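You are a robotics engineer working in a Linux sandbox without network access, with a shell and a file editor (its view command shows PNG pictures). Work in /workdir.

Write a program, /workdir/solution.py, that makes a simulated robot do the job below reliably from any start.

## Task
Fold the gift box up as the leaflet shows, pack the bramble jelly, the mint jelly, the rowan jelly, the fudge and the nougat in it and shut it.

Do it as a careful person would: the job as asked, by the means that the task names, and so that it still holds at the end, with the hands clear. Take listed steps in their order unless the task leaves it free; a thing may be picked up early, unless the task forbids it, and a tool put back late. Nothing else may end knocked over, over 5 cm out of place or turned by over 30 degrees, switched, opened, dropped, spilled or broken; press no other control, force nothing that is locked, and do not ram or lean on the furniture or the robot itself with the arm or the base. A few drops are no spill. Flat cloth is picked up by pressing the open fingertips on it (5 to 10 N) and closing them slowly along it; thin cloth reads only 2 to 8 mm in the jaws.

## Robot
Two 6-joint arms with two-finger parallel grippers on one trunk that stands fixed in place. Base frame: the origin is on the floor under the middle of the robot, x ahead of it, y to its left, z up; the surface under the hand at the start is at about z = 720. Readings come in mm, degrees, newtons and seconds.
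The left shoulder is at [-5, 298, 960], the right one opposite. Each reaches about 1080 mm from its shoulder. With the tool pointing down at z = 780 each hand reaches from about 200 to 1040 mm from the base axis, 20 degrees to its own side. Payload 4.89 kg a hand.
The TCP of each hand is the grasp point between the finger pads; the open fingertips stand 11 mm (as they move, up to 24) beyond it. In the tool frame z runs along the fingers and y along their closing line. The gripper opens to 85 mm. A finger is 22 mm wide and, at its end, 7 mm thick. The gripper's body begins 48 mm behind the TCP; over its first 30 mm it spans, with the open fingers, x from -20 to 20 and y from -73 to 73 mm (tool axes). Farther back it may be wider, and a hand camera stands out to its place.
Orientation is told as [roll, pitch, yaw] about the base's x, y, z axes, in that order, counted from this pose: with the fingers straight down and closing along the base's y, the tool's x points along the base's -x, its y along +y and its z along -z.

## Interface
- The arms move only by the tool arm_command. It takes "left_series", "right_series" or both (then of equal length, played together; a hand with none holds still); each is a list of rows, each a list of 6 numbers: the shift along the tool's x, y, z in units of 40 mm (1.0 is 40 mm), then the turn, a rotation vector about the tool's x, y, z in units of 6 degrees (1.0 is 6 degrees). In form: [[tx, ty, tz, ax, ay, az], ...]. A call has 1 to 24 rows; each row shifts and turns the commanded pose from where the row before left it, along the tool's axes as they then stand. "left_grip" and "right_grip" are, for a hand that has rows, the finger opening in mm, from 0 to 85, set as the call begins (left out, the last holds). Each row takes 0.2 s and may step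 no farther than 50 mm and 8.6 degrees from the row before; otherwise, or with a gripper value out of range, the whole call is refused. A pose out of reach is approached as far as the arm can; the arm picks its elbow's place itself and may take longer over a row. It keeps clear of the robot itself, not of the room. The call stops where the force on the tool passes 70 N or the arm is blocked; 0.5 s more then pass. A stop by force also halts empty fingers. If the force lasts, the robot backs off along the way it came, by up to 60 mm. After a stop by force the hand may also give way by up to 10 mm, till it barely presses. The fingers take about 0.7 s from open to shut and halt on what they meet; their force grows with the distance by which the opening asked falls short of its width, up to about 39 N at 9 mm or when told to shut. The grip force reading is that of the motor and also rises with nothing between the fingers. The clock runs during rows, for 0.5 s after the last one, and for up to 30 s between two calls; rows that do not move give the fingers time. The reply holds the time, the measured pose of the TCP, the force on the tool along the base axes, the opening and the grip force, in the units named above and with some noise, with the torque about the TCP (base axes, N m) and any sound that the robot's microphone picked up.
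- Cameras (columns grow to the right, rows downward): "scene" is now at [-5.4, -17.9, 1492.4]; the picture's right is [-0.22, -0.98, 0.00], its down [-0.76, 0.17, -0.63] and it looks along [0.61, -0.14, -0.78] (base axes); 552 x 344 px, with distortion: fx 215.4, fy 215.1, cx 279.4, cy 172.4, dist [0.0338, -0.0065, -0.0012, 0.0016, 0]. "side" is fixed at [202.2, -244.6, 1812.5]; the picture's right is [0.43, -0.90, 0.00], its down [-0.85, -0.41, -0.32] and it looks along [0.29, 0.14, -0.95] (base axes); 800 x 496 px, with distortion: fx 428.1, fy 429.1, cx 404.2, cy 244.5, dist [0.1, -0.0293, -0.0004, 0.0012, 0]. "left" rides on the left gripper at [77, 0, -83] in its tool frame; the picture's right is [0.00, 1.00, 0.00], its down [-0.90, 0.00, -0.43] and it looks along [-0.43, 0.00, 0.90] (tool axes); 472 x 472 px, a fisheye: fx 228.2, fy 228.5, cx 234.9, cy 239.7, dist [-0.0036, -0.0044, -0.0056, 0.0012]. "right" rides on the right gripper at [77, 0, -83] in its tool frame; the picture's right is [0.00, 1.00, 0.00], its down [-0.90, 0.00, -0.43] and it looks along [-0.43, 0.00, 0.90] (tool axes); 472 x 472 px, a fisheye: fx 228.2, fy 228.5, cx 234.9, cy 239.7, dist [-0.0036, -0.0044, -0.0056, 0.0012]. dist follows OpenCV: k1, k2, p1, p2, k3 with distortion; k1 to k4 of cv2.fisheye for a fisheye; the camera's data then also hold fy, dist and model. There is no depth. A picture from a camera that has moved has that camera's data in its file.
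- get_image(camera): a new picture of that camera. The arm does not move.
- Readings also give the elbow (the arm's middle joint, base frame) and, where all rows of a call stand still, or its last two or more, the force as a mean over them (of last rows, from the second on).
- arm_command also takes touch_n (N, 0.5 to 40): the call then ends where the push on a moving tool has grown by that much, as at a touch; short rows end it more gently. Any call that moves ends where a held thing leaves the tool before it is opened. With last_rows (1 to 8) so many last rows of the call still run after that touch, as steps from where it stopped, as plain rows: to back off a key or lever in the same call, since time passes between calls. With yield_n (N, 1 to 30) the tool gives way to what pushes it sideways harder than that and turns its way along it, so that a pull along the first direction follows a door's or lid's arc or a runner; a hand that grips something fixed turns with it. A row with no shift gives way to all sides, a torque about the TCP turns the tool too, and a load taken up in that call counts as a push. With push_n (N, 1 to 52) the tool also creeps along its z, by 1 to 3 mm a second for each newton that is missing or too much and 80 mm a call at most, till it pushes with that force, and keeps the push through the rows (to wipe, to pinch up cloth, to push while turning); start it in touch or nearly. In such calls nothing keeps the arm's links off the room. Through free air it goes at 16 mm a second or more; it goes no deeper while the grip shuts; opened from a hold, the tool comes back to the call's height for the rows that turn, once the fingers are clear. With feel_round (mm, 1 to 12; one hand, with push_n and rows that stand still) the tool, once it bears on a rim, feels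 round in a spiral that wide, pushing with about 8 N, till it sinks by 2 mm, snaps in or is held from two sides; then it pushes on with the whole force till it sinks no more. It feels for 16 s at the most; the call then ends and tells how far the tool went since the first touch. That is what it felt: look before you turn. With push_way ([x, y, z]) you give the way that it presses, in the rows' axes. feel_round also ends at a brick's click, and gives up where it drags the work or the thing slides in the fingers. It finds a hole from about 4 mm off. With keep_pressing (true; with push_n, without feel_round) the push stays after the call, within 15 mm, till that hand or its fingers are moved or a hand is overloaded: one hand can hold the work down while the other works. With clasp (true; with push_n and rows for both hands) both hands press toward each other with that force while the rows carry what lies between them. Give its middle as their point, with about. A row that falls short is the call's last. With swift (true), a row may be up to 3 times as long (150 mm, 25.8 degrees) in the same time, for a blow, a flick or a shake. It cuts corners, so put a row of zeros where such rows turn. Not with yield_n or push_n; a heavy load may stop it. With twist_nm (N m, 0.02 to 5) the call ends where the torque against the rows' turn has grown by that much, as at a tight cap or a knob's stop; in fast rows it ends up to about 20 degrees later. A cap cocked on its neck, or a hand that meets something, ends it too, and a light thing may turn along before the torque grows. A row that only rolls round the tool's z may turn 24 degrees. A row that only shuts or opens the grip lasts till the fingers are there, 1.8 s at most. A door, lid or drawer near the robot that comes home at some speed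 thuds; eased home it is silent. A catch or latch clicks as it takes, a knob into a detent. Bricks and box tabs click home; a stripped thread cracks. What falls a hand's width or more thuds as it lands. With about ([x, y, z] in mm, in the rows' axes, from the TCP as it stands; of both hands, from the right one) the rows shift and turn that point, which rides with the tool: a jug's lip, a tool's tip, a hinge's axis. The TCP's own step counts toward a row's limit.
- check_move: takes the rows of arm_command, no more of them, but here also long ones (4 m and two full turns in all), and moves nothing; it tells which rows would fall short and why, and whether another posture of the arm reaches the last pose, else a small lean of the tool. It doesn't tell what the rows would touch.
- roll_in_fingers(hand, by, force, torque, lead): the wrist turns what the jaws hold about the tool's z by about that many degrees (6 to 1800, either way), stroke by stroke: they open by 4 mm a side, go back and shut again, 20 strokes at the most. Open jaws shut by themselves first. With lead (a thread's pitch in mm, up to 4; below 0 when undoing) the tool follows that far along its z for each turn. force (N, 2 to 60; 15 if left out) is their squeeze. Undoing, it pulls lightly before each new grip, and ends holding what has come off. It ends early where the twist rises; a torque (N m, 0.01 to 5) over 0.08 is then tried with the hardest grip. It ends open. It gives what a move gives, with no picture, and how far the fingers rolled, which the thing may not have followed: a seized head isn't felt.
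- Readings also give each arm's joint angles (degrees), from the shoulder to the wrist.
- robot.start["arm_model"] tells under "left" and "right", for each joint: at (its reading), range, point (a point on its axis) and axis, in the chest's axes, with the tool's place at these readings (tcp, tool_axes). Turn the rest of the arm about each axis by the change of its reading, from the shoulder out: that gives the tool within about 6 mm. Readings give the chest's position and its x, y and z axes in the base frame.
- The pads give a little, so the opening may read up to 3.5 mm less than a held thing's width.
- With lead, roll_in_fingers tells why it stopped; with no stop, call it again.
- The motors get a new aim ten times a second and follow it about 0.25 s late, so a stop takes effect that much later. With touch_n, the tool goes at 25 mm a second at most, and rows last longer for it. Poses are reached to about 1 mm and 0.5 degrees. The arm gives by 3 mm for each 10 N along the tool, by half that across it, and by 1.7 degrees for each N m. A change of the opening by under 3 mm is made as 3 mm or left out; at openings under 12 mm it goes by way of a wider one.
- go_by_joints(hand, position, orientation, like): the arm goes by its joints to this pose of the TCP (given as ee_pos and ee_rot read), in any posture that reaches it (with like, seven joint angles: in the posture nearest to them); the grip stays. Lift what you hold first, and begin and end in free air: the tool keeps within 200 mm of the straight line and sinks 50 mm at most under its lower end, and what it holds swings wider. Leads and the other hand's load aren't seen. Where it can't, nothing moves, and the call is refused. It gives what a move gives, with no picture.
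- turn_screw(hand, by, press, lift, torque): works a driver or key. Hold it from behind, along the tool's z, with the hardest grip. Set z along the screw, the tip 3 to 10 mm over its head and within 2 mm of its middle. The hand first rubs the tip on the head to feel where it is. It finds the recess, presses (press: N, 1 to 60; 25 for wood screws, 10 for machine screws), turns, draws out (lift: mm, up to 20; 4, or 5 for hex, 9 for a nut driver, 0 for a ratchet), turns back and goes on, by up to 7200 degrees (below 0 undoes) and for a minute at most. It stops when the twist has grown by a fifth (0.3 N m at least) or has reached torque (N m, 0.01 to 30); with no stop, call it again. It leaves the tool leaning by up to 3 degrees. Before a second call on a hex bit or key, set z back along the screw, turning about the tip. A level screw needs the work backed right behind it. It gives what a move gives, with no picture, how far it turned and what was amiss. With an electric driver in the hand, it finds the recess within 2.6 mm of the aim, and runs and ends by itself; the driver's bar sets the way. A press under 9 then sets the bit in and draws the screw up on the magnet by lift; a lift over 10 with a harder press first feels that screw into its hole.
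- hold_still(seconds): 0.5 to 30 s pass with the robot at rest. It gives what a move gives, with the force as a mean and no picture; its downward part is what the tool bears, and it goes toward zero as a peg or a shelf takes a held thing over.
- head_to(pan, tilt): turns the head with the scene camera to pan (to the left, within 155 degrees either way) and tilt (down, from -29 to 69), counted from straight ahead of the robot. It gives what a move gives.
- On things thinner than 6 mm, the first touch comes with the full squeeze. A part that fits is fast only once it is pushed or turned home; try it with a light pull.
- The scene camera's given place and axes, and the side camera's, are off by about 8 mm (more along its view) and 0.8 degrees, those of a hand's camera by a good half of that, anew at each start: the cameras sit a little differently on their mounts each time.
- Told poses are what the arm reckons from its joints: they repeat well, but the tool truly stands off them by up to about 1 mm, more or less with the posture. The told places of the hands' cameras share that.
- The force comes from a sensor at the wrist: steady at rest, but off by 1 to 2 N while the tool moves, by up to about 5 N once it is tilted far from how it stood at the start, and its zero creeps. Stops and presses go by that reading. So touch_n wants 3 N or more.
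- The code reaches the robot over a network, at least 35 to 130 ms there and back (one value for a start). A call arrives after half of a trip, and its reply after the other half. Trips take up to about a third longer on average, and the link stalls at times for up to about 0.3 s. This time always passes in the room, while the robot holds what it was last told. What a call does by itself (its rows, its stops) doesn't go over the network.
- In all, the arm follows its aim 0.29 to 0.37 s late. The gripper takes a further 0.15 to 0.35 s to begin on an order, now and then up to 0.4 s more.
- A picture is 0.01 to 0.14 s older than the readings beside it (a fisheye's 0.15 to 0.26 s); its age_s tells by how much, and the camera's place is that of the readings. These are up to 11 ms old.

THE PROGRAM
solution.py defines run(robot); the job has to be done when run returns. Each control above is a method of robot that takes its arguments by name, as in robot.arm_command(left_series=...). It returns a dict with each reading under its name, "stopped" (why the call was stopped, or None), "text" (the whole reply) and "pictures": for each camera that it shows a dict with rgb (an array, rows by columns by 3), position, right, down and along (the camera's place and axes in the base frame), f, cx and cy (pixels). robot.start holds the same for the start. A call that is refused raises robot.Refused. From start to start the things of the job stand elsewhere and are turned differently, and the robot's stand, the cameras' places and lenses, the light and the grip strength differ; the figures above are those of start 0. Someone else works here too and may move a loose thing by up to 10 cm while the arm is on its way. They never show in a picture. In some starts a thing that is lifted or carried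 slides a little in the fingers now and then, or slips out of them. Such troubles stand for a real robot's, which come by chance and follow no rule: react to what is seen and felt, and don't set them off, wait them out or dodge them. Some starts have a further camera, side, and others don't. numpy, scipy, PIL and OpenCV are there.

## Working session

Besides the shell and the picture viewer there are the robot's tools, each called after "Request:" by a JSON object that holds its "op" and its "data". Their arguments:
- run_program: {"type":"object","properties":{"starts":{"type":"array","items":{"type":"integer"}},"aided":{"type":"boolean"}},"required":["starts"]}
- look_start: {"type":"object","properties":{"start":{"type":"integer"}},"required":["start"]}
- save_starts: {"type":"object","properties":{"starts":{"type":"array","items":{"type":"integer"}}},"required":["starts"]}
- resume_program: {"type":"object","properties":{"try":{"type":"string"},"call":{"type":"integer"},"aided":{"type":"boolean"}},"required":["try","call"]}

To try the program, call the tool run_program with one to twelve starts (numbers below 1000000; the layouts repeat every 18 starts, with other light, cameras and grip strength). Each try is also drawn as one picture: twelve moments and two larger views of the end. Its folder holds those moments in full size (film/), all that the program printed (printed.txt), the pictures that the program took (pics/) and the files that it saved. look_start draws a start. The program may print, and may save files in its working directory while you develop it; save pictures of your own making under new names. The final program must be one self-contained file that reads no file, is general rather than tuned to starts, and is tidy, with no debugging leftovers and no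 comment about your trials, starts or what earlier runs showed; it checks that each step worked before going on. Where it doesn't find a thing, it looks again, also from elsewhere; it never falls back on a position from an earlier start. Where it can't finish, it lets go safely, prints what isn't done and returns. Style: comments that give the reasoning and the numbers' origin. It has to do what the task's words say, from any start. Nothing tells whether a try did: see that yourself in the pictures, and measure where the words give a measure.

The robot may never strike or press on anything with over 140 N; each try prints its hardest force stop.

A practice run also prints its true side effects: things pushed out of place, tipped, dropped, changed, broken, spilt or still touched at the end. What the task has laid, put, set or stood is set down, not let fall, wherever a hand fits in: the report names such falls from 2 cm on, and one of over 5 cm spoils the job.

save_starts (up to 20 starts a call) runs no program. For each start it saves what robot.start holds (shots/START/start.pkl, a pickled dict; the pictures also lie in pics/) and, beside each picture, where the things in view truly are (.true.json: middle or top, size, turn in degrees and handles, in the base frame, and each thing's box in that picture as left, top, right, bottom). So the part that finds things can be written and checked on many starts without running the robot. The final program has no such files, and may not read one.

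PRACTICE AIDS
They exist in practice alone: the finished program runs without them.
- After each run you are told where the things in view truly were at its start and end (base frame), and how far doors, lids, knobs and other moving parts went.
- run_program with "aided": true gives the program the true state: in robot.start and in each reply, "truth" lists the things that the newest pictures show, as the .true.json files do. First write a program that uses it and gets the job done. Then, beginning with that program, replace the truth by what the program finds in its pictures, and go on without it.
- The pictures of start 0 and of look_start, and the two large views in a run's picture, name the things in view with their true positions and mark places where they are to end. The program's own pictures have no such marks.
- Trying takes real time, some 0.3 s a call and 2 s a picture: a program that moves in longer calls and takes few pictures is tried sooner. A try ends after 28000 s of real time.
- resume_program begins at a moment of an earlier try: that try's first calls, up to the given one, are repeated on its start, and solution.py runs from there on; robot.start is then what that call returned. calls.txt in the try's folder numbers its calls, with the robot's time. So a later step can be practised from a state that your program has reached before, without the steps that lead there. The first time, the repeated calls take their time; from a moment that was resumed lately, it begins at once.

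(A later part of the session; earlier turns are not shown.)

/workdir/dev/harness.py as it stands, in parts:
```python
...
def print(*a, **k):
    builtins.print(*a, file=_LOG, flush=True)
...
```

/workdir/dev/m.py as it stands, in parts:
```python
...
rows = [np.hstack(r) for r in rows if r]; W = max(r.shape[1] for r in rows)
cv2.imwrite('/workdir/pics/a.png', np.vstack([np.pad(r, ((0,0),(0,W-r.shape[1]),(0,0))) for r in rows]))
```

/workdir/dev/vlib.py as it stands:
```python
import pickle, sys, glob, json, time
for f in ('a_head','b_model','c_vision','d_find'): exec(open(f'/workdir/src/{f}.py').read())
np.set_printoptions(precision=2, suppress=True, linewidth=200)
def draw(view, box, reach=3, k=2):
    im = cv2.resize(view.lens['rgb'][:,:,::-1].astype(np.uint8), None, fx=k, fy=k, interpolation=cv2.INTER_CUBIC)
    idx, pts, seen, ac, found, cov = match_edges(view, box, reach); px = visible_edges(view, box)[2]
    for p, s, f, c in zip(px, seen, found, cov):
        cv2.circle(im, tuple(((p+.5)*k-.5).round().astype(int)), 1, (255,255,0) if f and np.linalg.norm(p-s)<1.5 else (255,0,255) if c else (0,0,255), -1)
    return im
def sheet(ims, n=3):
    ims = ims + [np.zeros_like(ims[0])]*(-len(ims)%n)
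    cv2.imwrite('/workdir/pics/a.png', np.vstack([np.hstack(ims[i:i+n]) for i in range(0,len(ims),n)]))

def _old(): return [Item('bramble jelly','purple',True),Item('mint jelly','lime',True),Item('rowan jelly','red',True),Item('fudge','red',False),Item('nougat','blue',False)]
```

View /workdir/runs/061_start116/film.png

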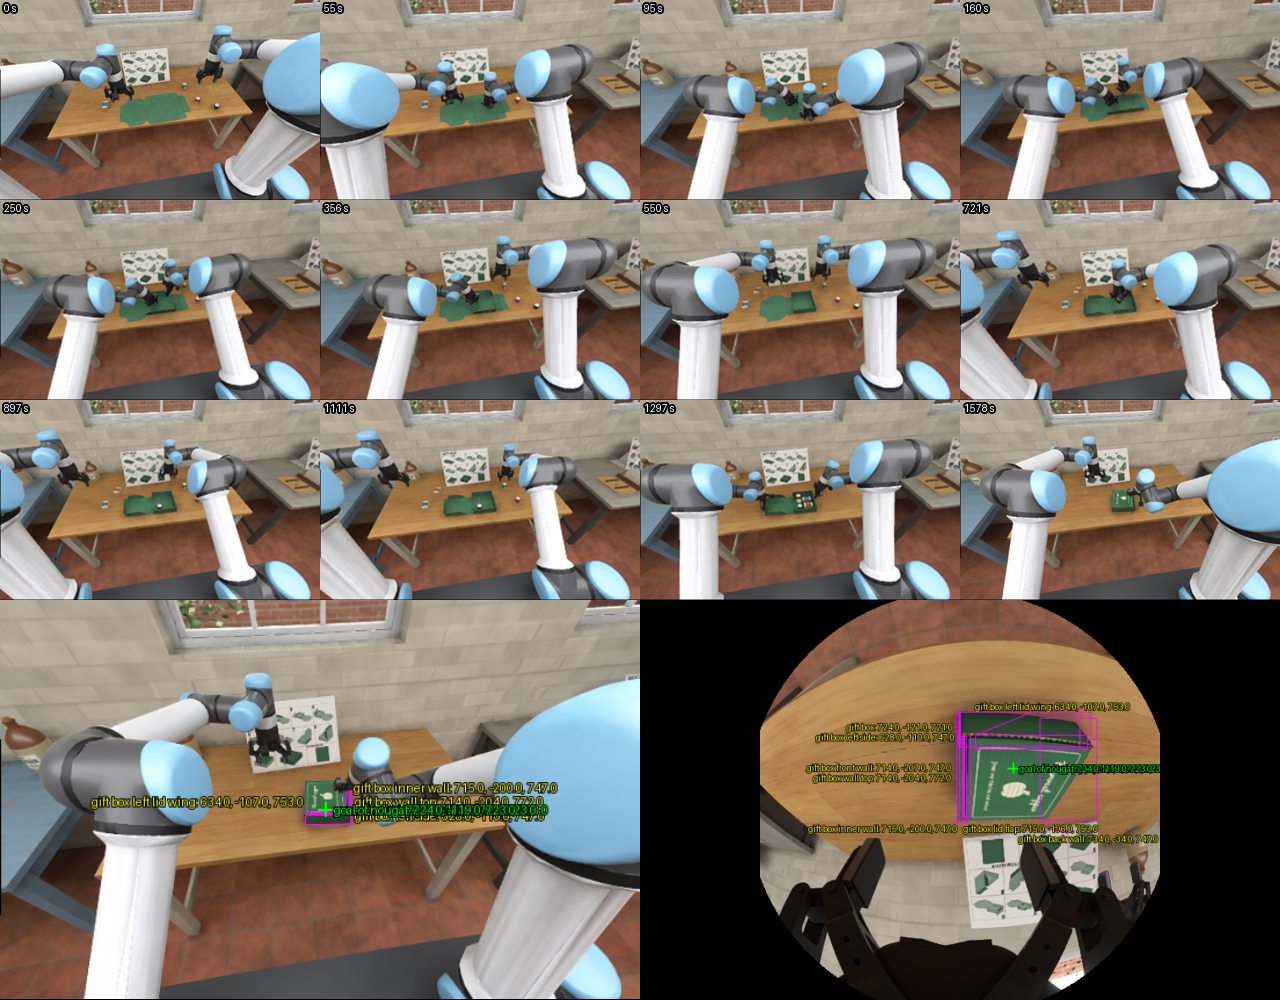

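```bash
cd /workdir && ls runs/061_start116/pics | head -6; ls runs/061_start116/pics/*.png | wc -l; cat runs/061_start116/pics/$(ls runs/061_start116/pics | tail -2 | head -1) | head -c 900; echo; grep -c get_image runs/061_start116/calls.txt; cat dev/v10.py; cat dev/harness.py; cat dev/x1.py
```

```text
000_left.json
000_left.png
000_right.json
000_right.png
000_scene.json
000_scene.png
194
{"position": [486.7, -184.5, 905.1], "right": [0.1189, 0.9929, 0.0027], "down": [0.563, -0.0697, 0.8235], "along": [0.8178, -0.0964, -0.5673], "f": 228.2, "cx": 234.9, "cy": 239.7, "fy": 228.5, "dist": [-0.0036, -0.0044, -0.0056, 0.0012], "model": "fisheye", "age_s": 0.199}
190
import sys,glob,pickle,time; sys.path.insert(0,'/workdir/dev'); import cam
exec(''.join(open(f).read() for f in sorted(glob.glob('/workdir/src/*.py'))))
exec(open('/workdir/dev/vlib.py').read().split('\n',2)[2])
def V(run, st, *ns):
    fs=[glob.glob(f'/workdir/runs/{run}/pics/{n:03d}_*.png')[0][:-4] for n in ns]
    return [View(f.split('_')[-1], cam.load(f), st['mounts']) for f in fs]
def ST(run, k): return pickle.load(open(f'/workdir/runs/{run}/state_{k}.pkl','rb'))
def SC(st):
    sc=Scene(None); sc.box=Box(st['box']); sc.mounts=st['mounts']; return sc
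def show(b): return ' '.join(f'{k[:1]+k.split()[-1][:3] if " " in k else k}={v:.1f}' for k,v in b.items() if abs(v)>.5)
def tool(v):
    c=unit([-0.43,0,0.9]); R=np.column_stack([[0,1,0],np.cross(c,[0,1,0]),c]); return v.told@np.linalg.inv(pose((77,0,-83),R))
def PIC(run, st, *calls):
    """views by call number (as in the logs)"""
    import os
    got=[int(l.split()[0]) for l in open(f'/workdir/runs/{run}/calls.txt') if 'get_image' in l]
    fs=[f for f in sorted(glob.glob(f'/workdir/runs/{run}/pics/*.png'), key=lambda f:int(os.path.basename(f).split('_')[0])) if not os.path.basename(f).startswith('000')]
    got=got[-len(fs):]; fs=fs[-len(got):]
    return [View(f[:-4].split('_')[-1],cam.load(f[:-4]),st['mounts']) for c,f in zip(got,fs) if c in calls]
def FULL(st):
    sc=SC(st); sc.table=Table.__new__(Table); sc.table.grid=table_grid(2); sc.table.edge=st['edge']; sc.table.room=cv2.resize(st['room'].astype(float),sc.table.grid.points.shape[1::-1])
    for i,d in zip(sc.items,st['items']): i.frame=d['frame']
    return sc

# ================= dev harness
import pickle, base64, builtins, sys, traceback, time
np.set_printoptions(precision=1, suppress=True, linewidth=200)
_LOG = open('log.txt', 'w')
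def print(*a, **k):
    builtins.print(*a, file=_LOG, flush=True)
SH = {'left side':'LS','right side':'RS','left front ear':'LFE','right front ear':'RFE','left back ear':'LBE','right back ear':'RBE','front wall':'FW','wall top':'WT','inner wall':'IW','back wall':'BW','lid':'LID','left wing':'LW','right wing':'RW','flap':'FL'}
PROXY = []
class Proxy:
    def __init__(s, robot, n=0):
        PROXY[:] = [s]; s.r = robot; s.start = robot.start; s.n = n; s.Refused = robot.Refused; s.truth = {}; s.fresh = {}; s.t = 0; s.verbose = False
    def __getattr__(s, name):
        def call(**k):
            r = getattr(s.r, name)(**k); s.n += 1; s.t = r.get('time_s', s.t)
            odd = [l for l in r['text'].split('\n') if not re.match('time_s|left_|right_|chest|head pan|(left|right) joints allow|hardest press|stops so far', l)]
            if name != 'get_image': s.fresh = {}
            if odd and name != 'get_image': print(f'   [{s.n}] {where()}', ' | '.join(odd).split('; the commanded pose')[0].replace('the force on the tool changed by as much as was asked', 'TOUCH')[:230])
            if name == 'arm_command' and s.verbose: print(f'   [{s.n}] {where()}', *[f'{h[0]}: F{np.array(r[h+"_ft_force"])} w{r[h+"_grip_width"]}' for h in HANDS if h+'_series' in k])
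            for t in r.get('truth', []) if name == 'get_image' else []:
                key = t['name'].replace('gift box ', '').replace('lid wing', 'wing').replace('lid flap', 'flap'); s.truth[key] = t; s.fresh[key] = t
            return r
        return call
def where():
    return '>'.join(f'{f.name}:{f.lineno}' for f in traceback.extract_stack() if f.name not in ('<module>', 'call', 'where', 'go', 'move', 'run', 'follow_', 'attempt', '_follow', 'report', '<lambda>') and 'solution' in f.filename)[-60:]
_follow0 = Scene.follow
def _follow(s, views, *a):
    try:
        sup = _follow0(s, views, *a); sh = '%.2f' % share(sup)
    except Trouble:
        report(s, 'FAILED'); raise
    report(s, sh); return sup
Scene.follow = _follow
def report(s, tag=''):
    p = s.arms.robot; b = s.box; t = p.fresh.get('gift box')
    out = f'[{p.n}] t={p.t:.0f} {where()} {tag} box {b["x"]:.1f} {b["y"]:.1f} {b["z"]:.1f} {b["yaw"]:.1f}'
    if t: out += f' (err {b["x"]-t["centre"][0]:.1f} {b["y"]-t["centre"][1]:.1f} {wrap(b["yaw"]-t["yaw"]):.1f})'
    for k, n in SH.items():
        tr = p.fresh.get(k, {}).get('now')
        if (abs(b[k]) > 3 or (tr and abs(tr) > 3)) and not (abs(b[k] - 90) < 6 and abs((tr or 90) - 90) < 6 and n not in ('BW', 'LID')): out += f' {n}={b[k]:.0f}' + (f'/{tr:.0f}' if tr is not None else '')
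    print(out)
def TT(arms, tag='', cams=HANDS):
    p = arms.robot
    for c in cams: p.get_image(camera=c)
    print(f'   TT[{p.n}]', tag, ' '.join(f'{n}={p.fresh[k]["now"]}' for k, n in SH.items() if k in p.fresh and abs(p.fresh[k]['now']) > 3), *[f'{h[0]}F{arms.force(h)}' for h in HANDS])
TRIES, STOP = 6, 99
_init0 = Folder.__init__
def _init(s, arms, *a):
    _init0(s, arms, *a); s.begun = arms.begun
Folder.__init__ = _init
def hook(arms, scene, mover): pass
_ch0 = Mover.check_hold
def _ch(s, hand, grasp, ok):
    print(f'   hold[{s.arms.robot.n}] {grasp.item.name[:3]} a{grasp.across} y{grasp.yaw:.0f} l{grasp.lean}>{grasp.end_lean:.0f} t{grasp.tilt} w={s.arms.opening(hand)} g={s.arms.reply[hand+"_gripper_force"]} z={s.arms.pose(hand)[2,3]:.1f} F{s.arms.force(hand)}' + ('' if ok else ' STOPPED'))
    _ch0(s, hand, grasp, ok)
Mover.check_hold = _ch
_spot0 = Scene.spot
def _spot(s, views, items, *a):
    seen = _spot0(s, views, items, *a); p = s.arms.robot; out = []
    for i in items:
        t = p.fresh.get(i.name)
        if i in seen and t:
            e = i.place - t['centre'][:2]
            if len(items) == 1 or np.abs(e).max() > 8: out.append(f'{i.name[:3]} at {i.place} err {e}' + ('' if i.is_jar else f' {wrap(math.degrees(math.atan2(i.frame[1,0],i.frame[0,0]))-t["yaw"],180):.0f}') + f' z{t["centre"][2]}')
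        elif len(items) == 1 or i in seen: out.append(f'{i.name[:3]} {"seen at %s" % i.place if i in seen else "NOT SEEN"} truth {t}')
    if out: print(f'   spot[{p.n}]', *out)
    return seen
Scene.spot = _spot
_ff0 = find_fallen
def find_fallen(item, views, *a):
    q, f = _ff0(item, views, *a); t = PROXY[0].fresh.get(item.name) or {}
    print(f'   fallen[{PROXY[0].n}] {where()[-30:]} {item.name[:3]} q={q:.2f} at {f[:3,3]} top {f[:3,2]} x {f[:3,0]} | truth', t.get('centre'), t.get('tilt'))
    return q, f
def checkpoint(name, arms, scene, mover, what=''):
    p = arms.robot
    st = dict(n=p.n, aim=arms.aim, holding=arms.holding, clicks=arms.clicks, mounts=scene.mounts, box=dict(scene.box), items=[dict(i.__dict__) for i in scene.items], at=name,
              edge=scene.table.edge, room=np.minimum(scene.table.room, 255).astype(np.uint8), site=mover.site and dict(mover.site), begun=set(arms.begun))
    pickle.dump(st, open(f'state_{name}.pkl', 'wb')); print(f'== {name} {what}: call {p.n} t={p.t:.0f}')
def restore(robot):
    import zlib
    st = pickle.loads(zlib.decompress(base64.b64decode(STATE)))
    arms = Arms(Proxy(robot, st['n'])); arms.aim, arms.holding, arms.clicks = st['aim'], st['holding'], st['clicks']
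    scene = Scene(arms); scene.mounts = st['mounts']; scene.box = Box(st['box'])
    for i, d in zip(scene.items, st['items']): 
        if 'frame' in d: i.frame, i.lost = d['frame'], d['lost']
        elif d['place'] is not None: i.stand(d['place'], d['yaw'], scene.floor(d['place']))
    scene.table = Table.__new__(Table); scene.table.grid = table_grid(2); scene.table.edge = st['edge']; scene.table.room = cv2.resize(st['room'], scene.table.grid.points.shape[1::-1]).astype(float)
    mover = Mover(arms, scene); mover.site = st['site'] and Box(st['site'])
    Scene.set_level = lambda s, z: (s.box.update(z=z), setattr(s, 'calibration', None)); scene.calibration = st['at'] == 1
    if CALL:
        arms.robot.n = CALL; arms.settle()
        if 8 <= st['at'] <= 12: scene.items[st['at'] - 8].lost = True
    return arms, scene, mover, st['begun'], st['at']

def spy(arms, names, cams=('right',)):
    """log the truth after every go() called directly from these functions"""
    go0 = Arms.go
    def go(s, *a, **k):
        r = go0(s, *a, **k); f = sys._getframe(1)
        if f.f_code.co_name in names or f.f_code.co_name == 'grip' and f.f_back.f_code.co_name in names: TT(s, f'{f.f_code.co_name}:{f.f_lineno} w={s.opening(a[0])}', cams)
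        return r
    Arms.go = go

def run(robot):
    global STATE
    if 'STATE' in globals(): arms, scene, mover, begun, at = restore(robot)
    else:
        arms = Arms(Proxy(robot)); scene = Scene(arms); mover = Mover(arms, scene); begun = set(); at = 0
    arms.begun = begun
    hook(arms, scene, mover)
    for i, (what, how) in enumerate(steps(scene, mover, Folder(arms, scene, mover))):
        if i < at: continue
        if i: checkpoint(i, arms, scene, mover, what)
        for attempt in range(TRIES):
            try:
                how(); break
            except (Trouble, robot.Refused) as e:
                print('TROUBLE', what, ':', e, [f'{f.name}:{f.lineno}' for f in traceback.extract_tb(e.__traceback__)][1:]); TT(arms)
                try: mover.let_go()
                except (Trouble, robot.Refused) as e: print('TROUBLE let go', e)
        else:
            print('GIVE UP'); return
        if i == 0: print('mounts', *scene.mounts.values(), 'edge', scene.table.edge, [t.name for t in scene.items if t.frame is None])
        if i == 1: print('site', mover.site['x'], mover.site['y'], 'mounts', *scene.mounts.values())
        if i >= STOP: break
    arms.wait(5); TT(arms, 'END')
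```

```bash
cd /workdir && cat > dev/sheet.py <<'EOF'
import sys, cv2, numpy as np, glob, os
# usage: sheet.py run from to [size] -> pics/a.png ; labels: pic number, call, time
d='/workdir/runs/'+sys.argv[1]; a,b=int(sys.argv[2]),int(sys.argv[3]); S=int(sys.argv[4]) if len(sys.argv)>4 else 236
got=[l.split()[:2] for l in open(d+'/calls.txt') if 'get_image' in l]
fs=[f for f in sorted(glob.glob(d+'/pics/*.png'), key=lambda f:int(os.path.basename(f).split('_')[0])) if not os.path.basename(f).startswith('000')]
got=got[-len(fs):]; ims=[]
for (c,t),f in zip(got,fs):
    if a<=float(t)<=b:
        im=cv2.resize(cv2.imread(f),(S,S),interpolation=cv2.INTER_AREA); cv2.putText(im,f'{os.path.basename(f)[:5]} c{c} {float(t):.0f}s',(2,12),0,.42,(0,255,255),1); ims.append(im)
n=1420//S
while len(ims)%n: ims.append(np.zeros_like(ims[0]))
cv2.imwrite('/workdir/pics/a.png',np.vstack([np.hstack(ims[i:i+n]) for i in range(0,len(ims),n)]))
EOF
python3 dev/sheet.py 061_start116 1270 1600
```

```text
(no output)
```

View /workdir/pics/a.png

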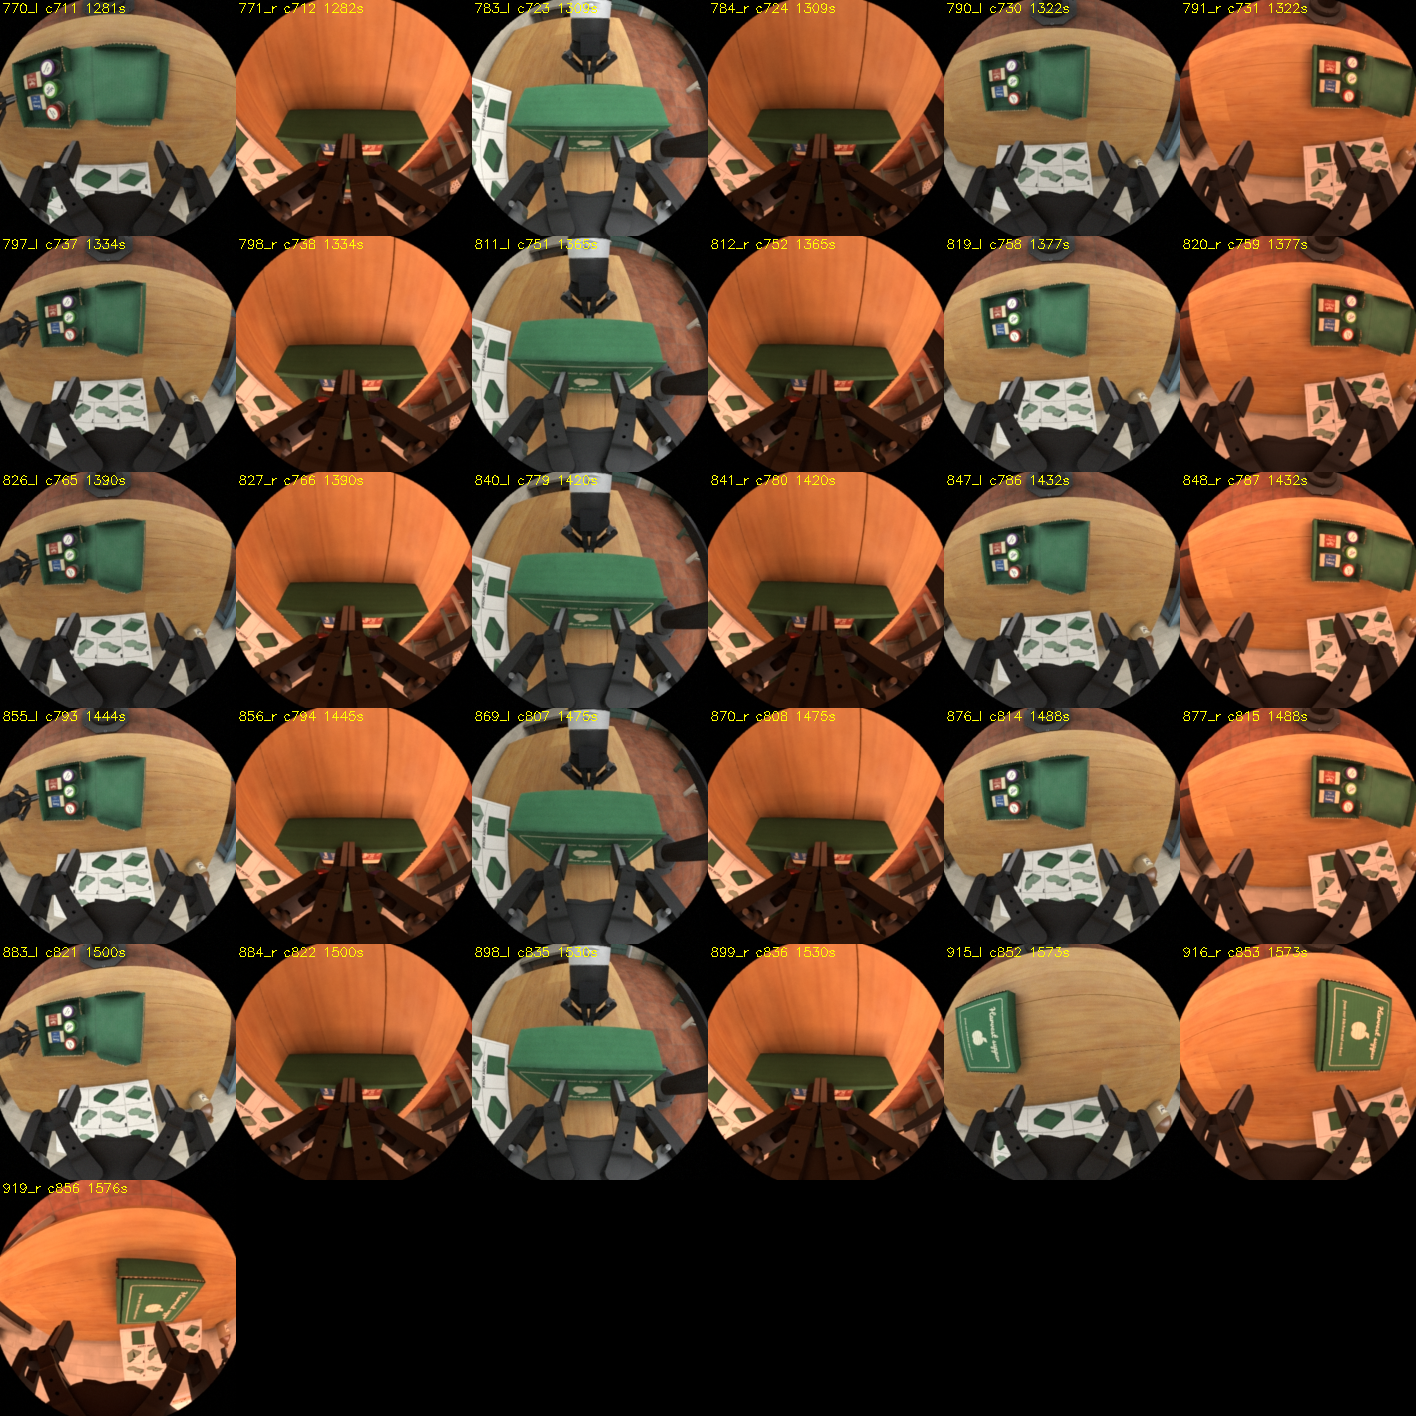

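```bash
cd /workdir && cat > dev/v14.py <<'EOF'
import sys,glob,cv2,numpy as np,os
# per start and camera: colour of the commonest bright, saturated surface, and share that the wood mask takes
rows=[]
for d in sorted(glob.glob('/workdir/runs/061*'))+sorted(glob.glob('/workdir/runs/056*')):
    for hand in ('left','right'):
        fs=sorted(glob.glob(d+f'/pics/*_{hand}.png'))[1:]
        out=[];cnt=[]
        for f in fs[::3]:
            rgb=cv2.imread(f)[...,::-1].astype(np.float32)
            h,s,v=np.moveaxis(cv2.cvtColor(rgb/255,cv2.COLOR_RGB2HSV),-1,0)
            wide=(h>10)&(h<60)&(s>0.3)&(v>0.35); wood=(h>23)&(h<45)&(s>0.4)&(v>0.3)
            out.append([*np.median(rgb[wide],axis=0),np.median(h[wide]),np.median(s[wide]),wood.sum()/wide.sum(),(rgb[wide][:,0]>253).mean()])
        print(os.path.basename(d),hand,np.round(np.median(out,axis=0),2))
EOF
python3 dev/v14.py 2>&1 | sed 's/  */ /g'; ls shots | head -50
```

```text
061_start110 left [2.050e+02 1.460e+02 9.100e+01 2.803e+01 5.500e-01 8.600e-01 1.000e-02]
061_start110 right [2.045e+02 1.435e+02 8.950e+01 2.776e+01 5.500e-01 9.000e-01 2.000e-02]
061_start111 left [188. 137. 83.5 30.99 0.54 0.83 0. ]
061_start111 right [171.5 128.5 79.5 31.96 0.52 0.86 0. ]
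061_start112 left [189. 131. 76.5 29.04 0.59 0.84 0. ]
061_start112 right [189.5 132. 74.5 30.7 0.6 0.85 0. ]
061_start113 left [180.5 135.5 80.5 31.92 0.55 0.91 0. ]
061_start113 right [1.97e+02 1.37e+02 7.90e+01 2.94e+01 6.00e-01 8.70e-01 1.00e-02]
061_start114 left [181. 139. 88. 32.97 0.51 0.75 0. ]
061_start114 right [159. 119. 75. 31.3 0.5 0.81 0. ]
061_start115 left [184.5 122. 68.5 28.14 0.62 0.79 0. ]
061_start115 right [173. 117. 67. 28.91 0.61 0.84 0. ]
061_start116 left [167.5 122.5 76.5 31.76 0.52 0.77 0. ]
061_start116 right [2.160e+02 1.165e+02 6.000e+01 2.116e+01 7.200e-01 1.100e-01 1.600e-01]
061_start117 left [169. 113. 61. 29.19 0.63 0.76 0. ]
061_start117 right [171.5 123.5 72.5 32.45 0.57 0.82 0. ]
061_start118 left [171. 120. 74. 29.68 0.56 0.82 0. ]
061_start118 right [192. 144. 89. 31.8 0.53 0.87 0. ]
061_start119 left [165.5 118. 73. 29.29 0.54 0.89 0. ]
061_start119 right [179. 129. 81. 30. 0.54 0.93 0. ]
056_start18 left [183. 134. 85. 29.72 0.54 0.94 0. ]
056_start18 right [192.5 139. 85. 29.41 0.55 0.96 0. ]
056_start19 left [183.5 135. 81. 31.64 0.54 0.87 0. ]
056_start19 right [2.060e+02 1.430e+02 8.500e+01 2.851e+01 5.700e-01 9.100e-01 1.000e-02]
056_start21 left [169.5 127. 73. 32.39 0.57 0.89 0. ]
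056_start21 right [170.5 125.5 75.5 32.51 0.55 0.91 0. ]
056_start23 left [163. 122. 81. 30. 0.49 0.84 0. ]
056_start23 right [172.5 128.5 84.5 29.67 0.49 0.84 0. ]
056_start25 left [153.5 110. 65. 30.38 0.57 0.82 0. ]
056_start25 right [181. 127. 74. 29.06 0.59 0.85 0. ]
056_start26 left [161.5 115.5 70. 30.33 0.55 0.92 0. ]
056_start26 right [163. 121. 75. 32.67 0.54 0.92 0. ]
056_start28 left [154. 108. 69. 29.36 0.55 0.88 0. ]
056_start28 right [172. 117. 71. 28.42 0.57 0.89 0. ]
056_start29 left [168. 123. 75. 30. 0.54 0.9 0. ]
056_start29 right [204. 151. 96. 30.56 0.52 0.93 0. ]
056_start30 left [150. 107. 67. 29.66 0.56 0.86 0. ]
056_start30 right [144. 99. 61. 28.77 0.57 0.82 0. ]
056_start35 left [156. 116. 71. 32.05 0.52 0.8 0. ]
056_start35 right [163.5 119.5 72. 30.89 0.55 0.91 0. ]
0
1
10
11
12
13
14
15
16
17
2
3
4
5
6
7
8
9
```

Request:
{"op": "save_starts", "data": {"starts": [200,201,202,203,204,205,206,207,208,209,210,211,212,213,214,215,216,217,218,219]}}

```text
shots/200: start.pkl, pics/000_scene.true.json, pics/000_right.true.json, pics/000_left.true.json, pics/000_side.true.json
shots/201: start.pkl, pics/000_scene.true.json, pics/000_right.true.json, pics/000_left.true.json, pics/000_side.true.json
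shots/202: start.pkl, pics/000_scene.true.json, pics/000_right.true.json, pics/000_left.true.json, pics/000_side.true.json
shots/203: start.pkl, pics/000_scene.true.json, pics/000_right.true.json, pics/000_left.true.json, pics/000_side.true.json
shots/204: start.pkl, pics/000_scene.true.json, pics/000_right.true.json, pics/000_left.true.json, pics/000_side.true.json
shots/205: start.pkl, pics/000_scene.true.json, pics/000_right.true.json, pics/000_left.true.json, pics/000_side.true.json
shots/206: start.pkl, pics/000_scene.true.json, pics/000_right.true.json, pics/000_left.true.json, pics/000_side.true.json
shots/207: start.pkl, pics/000_scene.true.json, pics/000_right.true.json, pics/000_left.true.json, pics/000_side.true.json
shots/208: start.pkl, pics/000_scene.true.json, pics/000_right.true.json, pics/000_left.true.json, pics/000_side.true.json
shots/209: start.pkl, pics/000_scene.true.json, pics/000_right.true.json, pics/000_left.true.json, pics/000_side.true.json
shots/210: start.pkl, pics/000_scene.true.json, pics/000_right.true.json, pics/000_left.true.json, pics/000_side.true.json
shots/211: start.pkl, pics/000_scene.true.json, pics/000_right.true.json, pics/000_left.true.json, pics/000_side.true.json
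shots/212: start.pkl, pics/000_scene.true.json, pics/000_right.true.json, pics/000_left.true.json, pics/000_side.true.json
shots/213: start.pkl, pics/000_scene.true.json, pics/000_right.true.json, pics/000_left.true.json, pics/000_side.true.json
shots/214: start.pkl, pics/000_scene.true.json, pics/000_right.true.json, pics/000_left.true.json, pics/000_side.true.json
shots/215: start.pkl, pics/000_scene.true.json, pics/000_right.true.json, pics/000_left.true.json, pics/000_side.true.json
shots/216: start.pkl, pics/000_scene.true.json, pics/000_right.true.json, pics/000_left.true.json, pics/000_side.true.json
shots/217: start.pkl, pics/000_scene.true.json, pics/000_right.true.json, pics/000_left.true.json, pics/000_side.true.json
shots/218: start.pkl, pics/000_scene.true.json, pics/000_right.true.json, pics/000_left.true.json, pics/000_side.true.json
shots/219: start.pkl, pics/000_scene.true.json, pics/000_right.true.json, pics/000_left.true.json, pics/000_side.true.json
```

```bash
cd /workdir && cat > dev/sheet2.py <<'EOF'
import sys, cv2, numpy as np
S=176; ims=[]
for n in range(int(sys.argv[1]),int(sys.argv[2])):
    for h in ('left','right'):
        im=cv2.resize(cv2.imread(f'/workdir/shots/{n}/pics/000_{h}.png'),(S,S),interpolation=cv2.INTER_AREA); cv2.putText(im,f'{n}{h[0]}',(2,12),0,.42,(0,255,255),1); ims.append(im)
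while len(ims)%8: ims.append(np.zeros_like(ims[0]))
cv2.imwrite('/workdir/pics/a.png',np.vstack([np.hstack(ims[i:i+8]) for i in range(0,len(ims),8)]))
EOF
python3 dev/sheet2.py 200 220
```

```text
(no output)
```

View /workdir/pics/a.png

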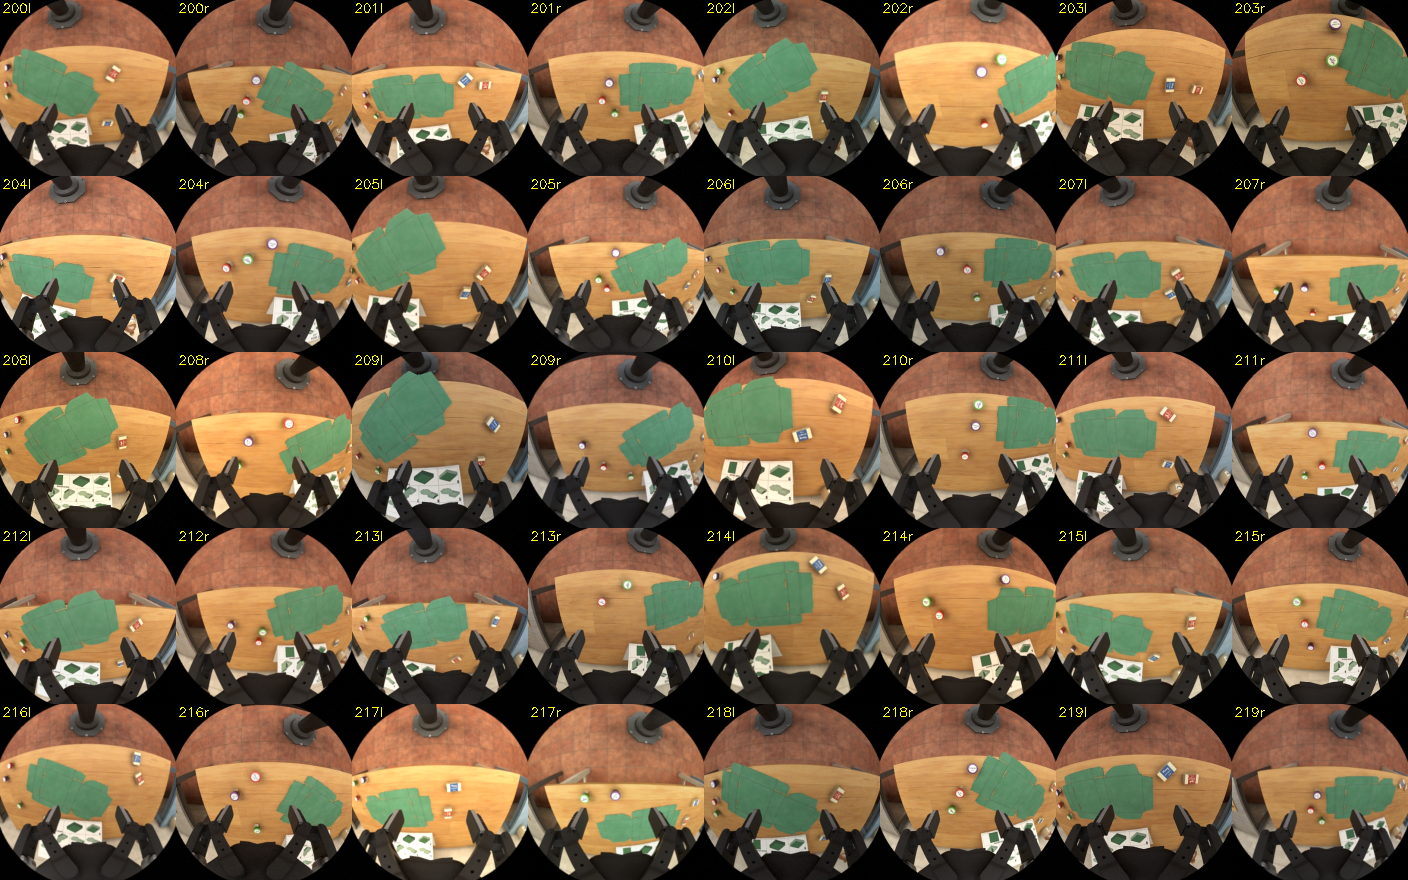

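```bash
cd /workdir && python3 - <<'EOF'
import cv2,glob,numpy as np,os
fs=sorted(glob.glob('runs/061_start116/pics/*_right.png'))
ims=[]
for f in fs[:24]+fs[24::7][:16]:
    im=cv2.resize(cv2.imread(f),(176,176),interpolation=cv2.INTER_AREA); cv2.putText(im,os.path.basename(f)[:3],(2,12),0,.42,(0,255,255),1); ims.append(im)
while len(ims)%8: ims.append(np.zeros_like(ims[0]))
cv2.imwrite('/workdir/pics/a.png',np.vstack([np.hstack(ims[i:i+8]) for i in range(0,len(ims),8)]))
EOF
```

```text
(no output)
```

View /workdir/pics/a.png

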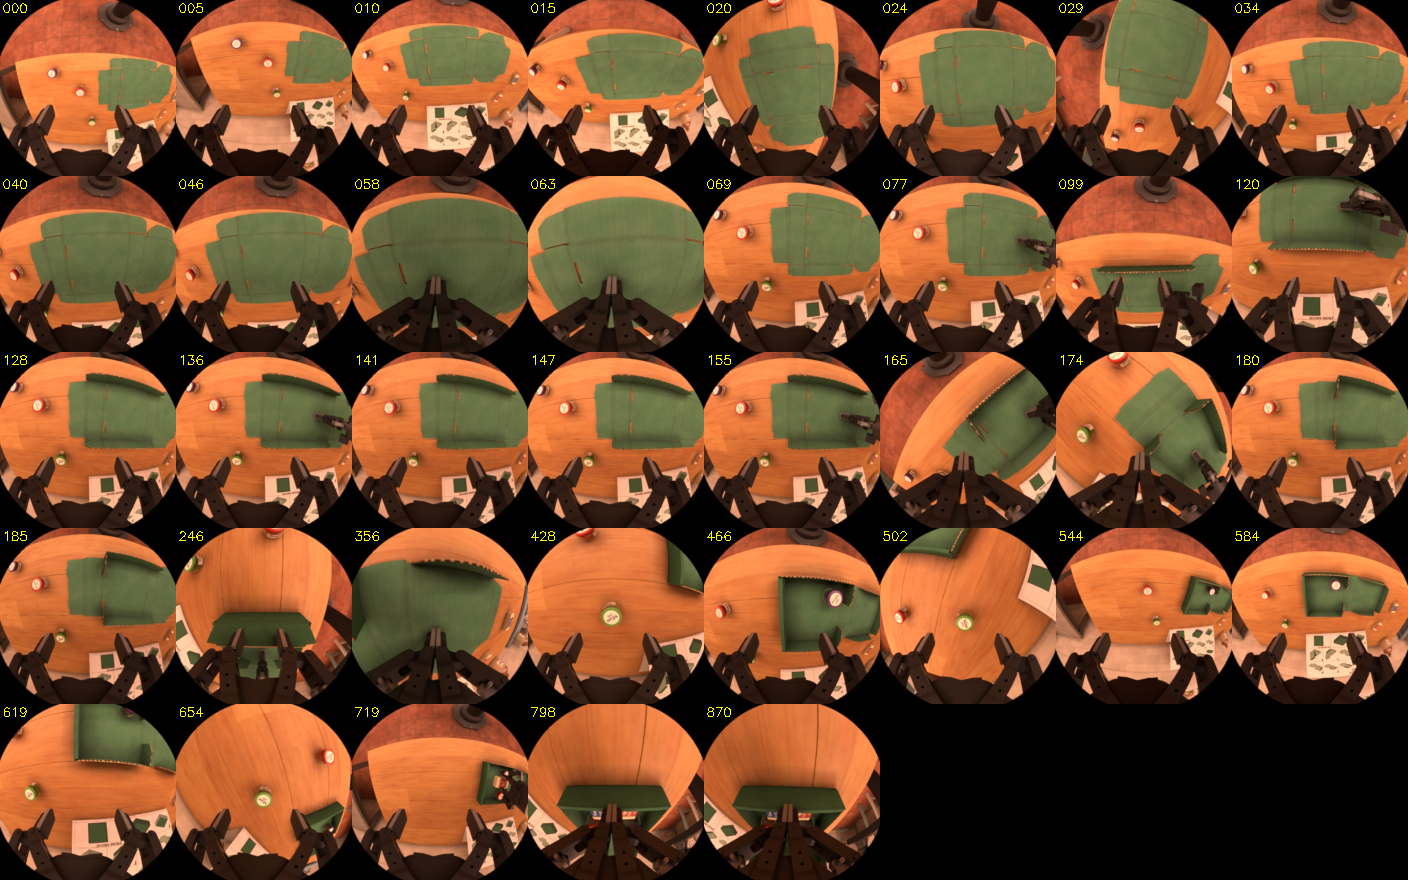

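```bash
cd /workdir && cat > dev/v15.py <<'EOF'
import sys,glob,cv2,numpy as np,os
np.set_printoptions(precision=2,suppress=True,linewidth=200)
def body(rgb): return np.median(rgb[405:450,185:285].reshape(-1,3),axis=0), rgb[405:450,185:285].reshape(-1,3).mean(0)
for d in ['/workdir/runs/061_start116','/workdir/runs/061_start110','/workdir/runs/061_start115']:
    for hand in ('left','right'):
        fs=sorted(glob.glob(d+f'/pics/*_{hand}.png'))
        out=[]
        for f in fs:
            rgb=cv2.imread(f)[...,::-1].astype(np.float32); m,b=body(rgb); out.append([b[1],b[0]/b[1],b[2]/b[1]])
        out=np.array(out); print(os.path.basename(d),hand,*[np.percentile(out[:,k],[0,10,50,90,100]) for k in range(3)])
for n in list(range(200,220)):
    for hand in ('left','right'):
        rgb=cv2.imread(f'/workdir/shots/{n}/pics/000_{hand}.png')[...,::-1].astype(np.float32); m,b=body(rgb)
        h,s,v=np.moveaxis(cv2.cvtColor(rgb/255,cv2.COLOR_RGB2HSV),-1,0); w=np.median(rgb[(h>23)&(h<45)&(s>0.4)&(v>0.3)],axis=0)
        print(n,hand[0],b,b/b[1],w,w/w[1],(w/w[1])/(b/b[1]))
EOF
python3 dev/v15.py
```

```text
061_start116 left [10.88 16.16 26.39 33.07 58.53] [0.93 0.95 1.09 1.3  1.62] [0.59 0.77 0.91 0.95 1.  ]
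061_start116 right [12.7  15.87 24.29 29.22 33.57] [1.58 1.68 1.78 2.23 2.57] [0.39 0.46 0.64 0.68 0.72]
061_start110 left [13.35 22.55 26.59 31.72 58.04] [1.03 1.06 1.22 1.3  1.76] [0.55 0.81 0.87 0.9  0.99]
061_start110 right [14.44 20.41 26.73 30.18 37.62] [1.12 1.13 1.26 1.43 1.91] [0.53 0.74 0.87 0.9  0.94]
061_start115 left [19.35 23.1  31.69 38.26 58.64] [1.07 1.11 1.24 1.33 1.6 ] [0.58 0.7  0.79 0.81 0.88]
061_start115 right [ 9.96 15.82 20.92 23.78 32.75] [1.13 1.16 1.29 1.42 2.13] [0.44 0.58 0.75 0.78 0.84]
200 l [34.84 29.52 25.99] [1.18 1.   0.88] [204. 145.  84.] [1.41 1.   0.58] [1.19 1.   0.66]
200 r [30.28 26.01 23.8 ] [1.16 1.   0.91] [186. 133.  77.] [1.4  1.   0.58] [1.2  1.   0.63]
201 l [37.45 32.62 29.06] [1.15 1.   0.89] [224. 160.  94.] [1.4  1.   0.59] [1.22 1.   0.66]
201 r [32.71 28.85 25.95] [1.13 1.   0.9 ] [205. 149.  88.] [1.38 1.   0.59] [1.21 1.   0.66]
202 l [32.09 30.58 27.51] [1.05 1.   0.9 ] [181. 138.  79.] [1.31 1.   0.57] [1.25 1.   0.64]
202 r [40.81 35.32 30.94] [1.16 1.   0.88] [243. 178. 104.] [1.37 1.   0.58] [1.18 1.   0.67]
203 l [32.74 27.35 22.43] [1.2  1.   0.82] [190. 134.  75.] [1.42 1.   0.56] [1.18 1.   0.68]
203 r [32.31 27.7  22.24] [1.17 1.   0.8 ] [167. 121.  68.] [1.38 1.   0.56] [1.18 1.   0.7 ]
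204 l [36.03 31.23 28.02] [1.15 1.   0.9 ] [239. 175. 107.] [1.37 1.   0.61] [1.18 1.   0.68]
204 r [37.63 32.31 29.38] [1.16 1.   0.91] [205. 148.  91.] [1.39 1.   0.61] [1.19 1.   0.68]
205 l [37.51 32.05 27.81] [1.17 1.   0.87] [205. 147.  85.] [1.39 1.   0.58] [1.19 1.   0.67]
205 r [37.37 33.79 30.98] [1.11 1.   0.92] [218. 160.  95.] [1.36 1.   0.59] [1.23 1.   0.65]
206 l [43.14 42.27 40.92] [1.02 1.   0.97] [178. 137.  83.] [1.3  1.   0.61] [1.27 1.   0.63]
206 r [25.93 23.64 22.16] [1.1  1.   0.94] [160. 120.  72.] [1.33 1.   0.6 ] [1.22 1.   0.64]
207 l [30.6  26.06 22.96] [1.17 1.   0.88] [200. 147.  89.] [1.36 1.   0.61] [1.16 1.   0.69]
207 r [36.57 31.49 27.54] [1.16 1.   0.87] [221. 159.  93.] [1.39 1.   0.58] [1.2  1.   0.67]
208 l [84.44 80.3  67.44] [1.05 1.   0.84] [204. 144.  77.] [1.42 1.   0.53] [1.35 1.   0.64]
208 r [38.18 30.88 24.79] [1.24 1.   0.8 ] [241. 167.  90.] [1.44 1.   0.54] [1.17 1.   0.67]
209 l [31.85 30.06 28.95] [1.06 1.   0.96] [163. 122.  77.] [1.34 1.   0.63] [1.26 1.   0.66]
209 r [32.17 30.46 30.78] [1.06 1.   1.01] [188. 142.  91.] [1.32 1.   0.64] [1.25 1.   0.63]
210 l [47.05 39.88 33.72] [1.18 1.   0.85] [204. 140.  79.] [1.46 1.   0.56] [1.23 1.   0.67]
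210 r [34.57 30.81 28.16] [1.12 1.   0.91] [192. 141.  84.] [1.36 1.   0.6 ] [1.21 1.   0.65]
211 l [37.58 32.99 30.62] [1.14 1.   0.93] [196. 141.  84.] [1.39 1.   0.6 ] [1.22 1.   0.64]
211 r [34.1  30.01 27.61] [1.14 1.   0.92] [214. 158.  95.] [1.35 1.   0.6 ] [1.19 1.   0.65]
212 l [84.64 81.38 73.44] [1.04 1.   0.9 ] [204. 146.  86.] [1.4  1.   0.59] [1.34 1.   0.65]
212 r [38.39 32.24 28.28] [1.19 1.   0.88] [205. 144.  83.] [1.42 1.   0.58] [1.2  1.   0.66]
213 l [32.55 29.33 27.25] [1.11 1.   0.93] [200. 145.  88.] [1.38 1.   0.61] [1.24 1.   0.65]
213 r [30.8  27.23 24.75] [1.13 1.   0.91] [185. 136.  83.] [1.36 1.   0.61] [1.2  1.   0.67]
214 l [35.38 31.66 27.36] [1.12 1.   0.86] [178. 128.  73.] [1.39 1.   0.57] [1.24 1.   0.66]
214 r [38.27 30.97 25.05] [1.24 1.   0.81] [205. 141.  78.] [1.45 1.   0.55] [1.18 1.   0.68]
215 l [50.74 47.3  42.31] [1.07 1.   0.89] [207. 153.  90.] [1.35 1.   0.59] [1.26 1.   0.66]
215 r [78.76 71.21 62.22] [1.11 1.   0.87] [203. 146.  85.] [1.39 1.   0.58] [1.26 1.   0.67]
216 l [38.21 34.07 31.33] [1.12 1.   0.92] [209. 151.  92.] [1.38 1.   0.61] [1.23 1.   0.66]
216 r [30.07 24.94 21.45] [1.21 1.   0.86] [211. 151.  89.] [1.4  1.   0.59] [1.16 1.   0.69]
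217 l [95.22 86.07 73.69] [1.11 1.   0.86] [253. 185. 103.] [1.37 1.   0.56] [1.24 1.   0.65]
217 r [34.   29.92 25.32] [1.14 1.   0.85] [226. 171.  99.] [1.32 1.   0.58] [1.16 1.   0.68]
218 l [24.1  20.92 19.  ] [1.15 1.   0.91] [162. 120.  72.] [1.35 1.   0.6 ] [1.17 1.   0.66]
218 r [35.03 30.76 27.76] [1.14 1.   0.9 ] [195. 142.  83.] [1.37 1.   0.58] [1.21 1.   0.65]
219 l [26.25 22.23 20.21] [1.18 1.   0.91] [169. 122.  72.] [1.39 1.   0.59] [1.17 1.   0.65]
219 r [30.26 27.67 26.5 ] [1.09 1.   0.96] [177. 129.  77.] [1.37 1.   0.6 ] [1.25 1.   0.62]
```

Request:
{"op": "save_starts", "data": {"starts": [220,221,222,223,224,225,226,227,228,229,230,231,232,233,234,235,236,237,238,239]}}

```text
shots/220: start.pkl, pics/000_scene.true.json, pics/000_right.true.json, pics/000_left.true.json, pics/000_side.true.json
shots/221: start.pkl, pics/000_scene.true.json, pics/000_right.true.json, pics/000_left.true.json, pics/000_side.true.json
shots/222: start.pkl, pics/000_scene.true.json, pics/000_right.true.json, pics/000_left.true.json, pics/000_side.true.json
shots/223: start.pkl, pics/000_scene.true.json, pics/000_right.true.json, pics/000_left.true.json, pics/000_side.true.json
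shots/224: start.pkl, pics/000_scene.true.json, pics/000_right.true.json, pics/000_left.true.json, pics/000_side.true.json
shots/225: start.pkl, pics/000_scene.true.json, pics/000_right.true.json, pics/000_left.true.json, pics/000_side.true.json
shots/226: start.pkl, pics/000_scene.true.json, pics/000_right.true.json, pics/000_left.true.json, pics/000_side.true.json
shots/227: start.pkl, pics/000_scene.true.json, pics/000_right.true.json, pics/000_left.true.json, pics/000_side.true.json
shots/228: start.pkl, pics/000_scene.true.json, pics/000_right.true.json, pics/000_left.true.json, pics/000_side.true.json
shots/229: start.pkl, pics/000_scene.true.json, pics/000_right.true.json, pics/000_left.true.json, pics/000_side.true.json
shots/230: start.pkl, pics/000_scene.true.json, pics/000_right.true.json, pics/000_left.true.json, pics/000_side.true.json
shots/231: start.pkl, pics/000_scene.true.json, pics/000_right.true.json, pics/000_left.true.json, pics/000_side.true.json
shots/232: start.pkl, pics/000_scene.true.json, pics/000_right.true.json, pics/000_left.true.json, pics/000_side.true.json
shots/233: start.pkl, pics/000_scene.true.json, pics/000_right.true.json, pics/000_left.true.json, pics/000_side.true.json
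shots/234: start.pkl, pics/000_scene.true.json, pics/000_right.true.json, pics/000_left.true.json, pics/000_side.true.json
shots/235: start.pkl, pics/000_scene.true.json, pics/000_right.true.json, pics/000_left.true.json, pics/000_side.true.json
shots/236: start.pkl, pics/000_scene.true.json, pics/000_right.true.json, pics/000_left.true.json, pics/000_side.true.json
shots/237: start.pkl, pics/000_scene.true.json, pics/000_right.true.json, pics/000_left.true.json, pics/000_side.true.json
shots/238: start.pkl, pics/000_scene.true.json, pics/000_right.true.json, pics/000_left.true.json, pics/000_side.true.json
shots/239: start.pkl, pics/000_scene.true.json, pics/000_right.true.json, pics/000_left.true.json, pics/000_side.true.json
```

Request:
{"op": "save_starts", "data": {"starts": [240,241,242,243,244,245,246,247,248,249,250,251,252,253,254,255,256,257,258,259]}}

```text
shots/240: start.pkl, pics/000_scene.true.json, pics/000_right.true.json, pics/000_left.true.json, pics/000_side.true.json
shots/241: start.pkl, pics/000_scene.true.json, pics/000_right.true.json, pics/000_left.true.json, pics/000_side.true.json
shots/242: start.pkl, pics/000_scene.true.json, pics/000_right.true.json, pics/000_left.true.json, pics/000_side.true.json
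shots/243: start.pkl, pics/000_scene.true.json, pics/000_right.true.json, pics/000_left.true.json, pics/000_side.true.json
shots/244: start.pkl, pics/000_scene.true.json, pics/000_right.true.json, pics/000_left.true.json, pics/000_side.true.json
shots/245: start.pkl, pics/000_scene.true.json, pics/000_right.true.json, pics/000_left.true.json, pics/000_side.true.json
shots/246: start.pkl, pics/000_scene.true.json, pics/000_right.true.json, pics/000_left.true.json, pics/000_side.true.json
shots/247: start.pkl, pics/000_scene.true.json, pics/000_right.true.json, pics/000_left.true.json, pics/000_side.true.json
shots/248: start.pkl, pics/000_scene.true.json, pics/000_right.true.json, pics/000_left.true.json, pics/000_side.true.json
shots/249: start.pkl, pics/000_scene.true.json, pics/000_right.true.json, pics/000_left.true.json, pics/000_side.true.json
shots/250: start.pkl, pics/000_scene.true.json, pics/000_right.true.json, pics/000_left.true.json, pics/000_side.true.json
shots/251: start.pkl, pics/000_scene.true.json, pics/000_right.true.json, pics/000_left.true.json, pics/000_side.true.json
shots/252: start.pkl, pics/000_scene.true.json, pics/000_right.true.json, pics/000_left.true.json, pics/000_side.true.json
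shots/253: start.pkl, pics/000_scene.true.json, pics/000_right.true.json, pics/000_left.true.json, pics/000_side.true.json
shots/254: start.pkl, pics/000_scene.true.json, pics/000_right.true.json, pics/000_left.true.json, pics/000_side.true.json
shots/255: start.pkl, pics/000_scene.true.json, pics/000_right.true.json, pics/000_left.true.json, pics/000_side.true.json
shots/256: start.pkl, pics/000_scene.true.json, pics/000_right.true.json, pics/000_left.true.json, pics/000_side.true.json
shots/257: start.pkl, pics/000_scene.true.json, pics/000_right.true.json, pics/000_left.true.json, pics/000_side.true.json
shots/258: start.pkl, pics/000_scene.true.json, pics/000_right.true.json, pics/000_left.true.json, pics/000_side.true.json
shots/259: start.pkl, pics/000_scene.true.json, pics/000_right.true.json, pics/000_left.true.json, pics/000_side.true.json
```

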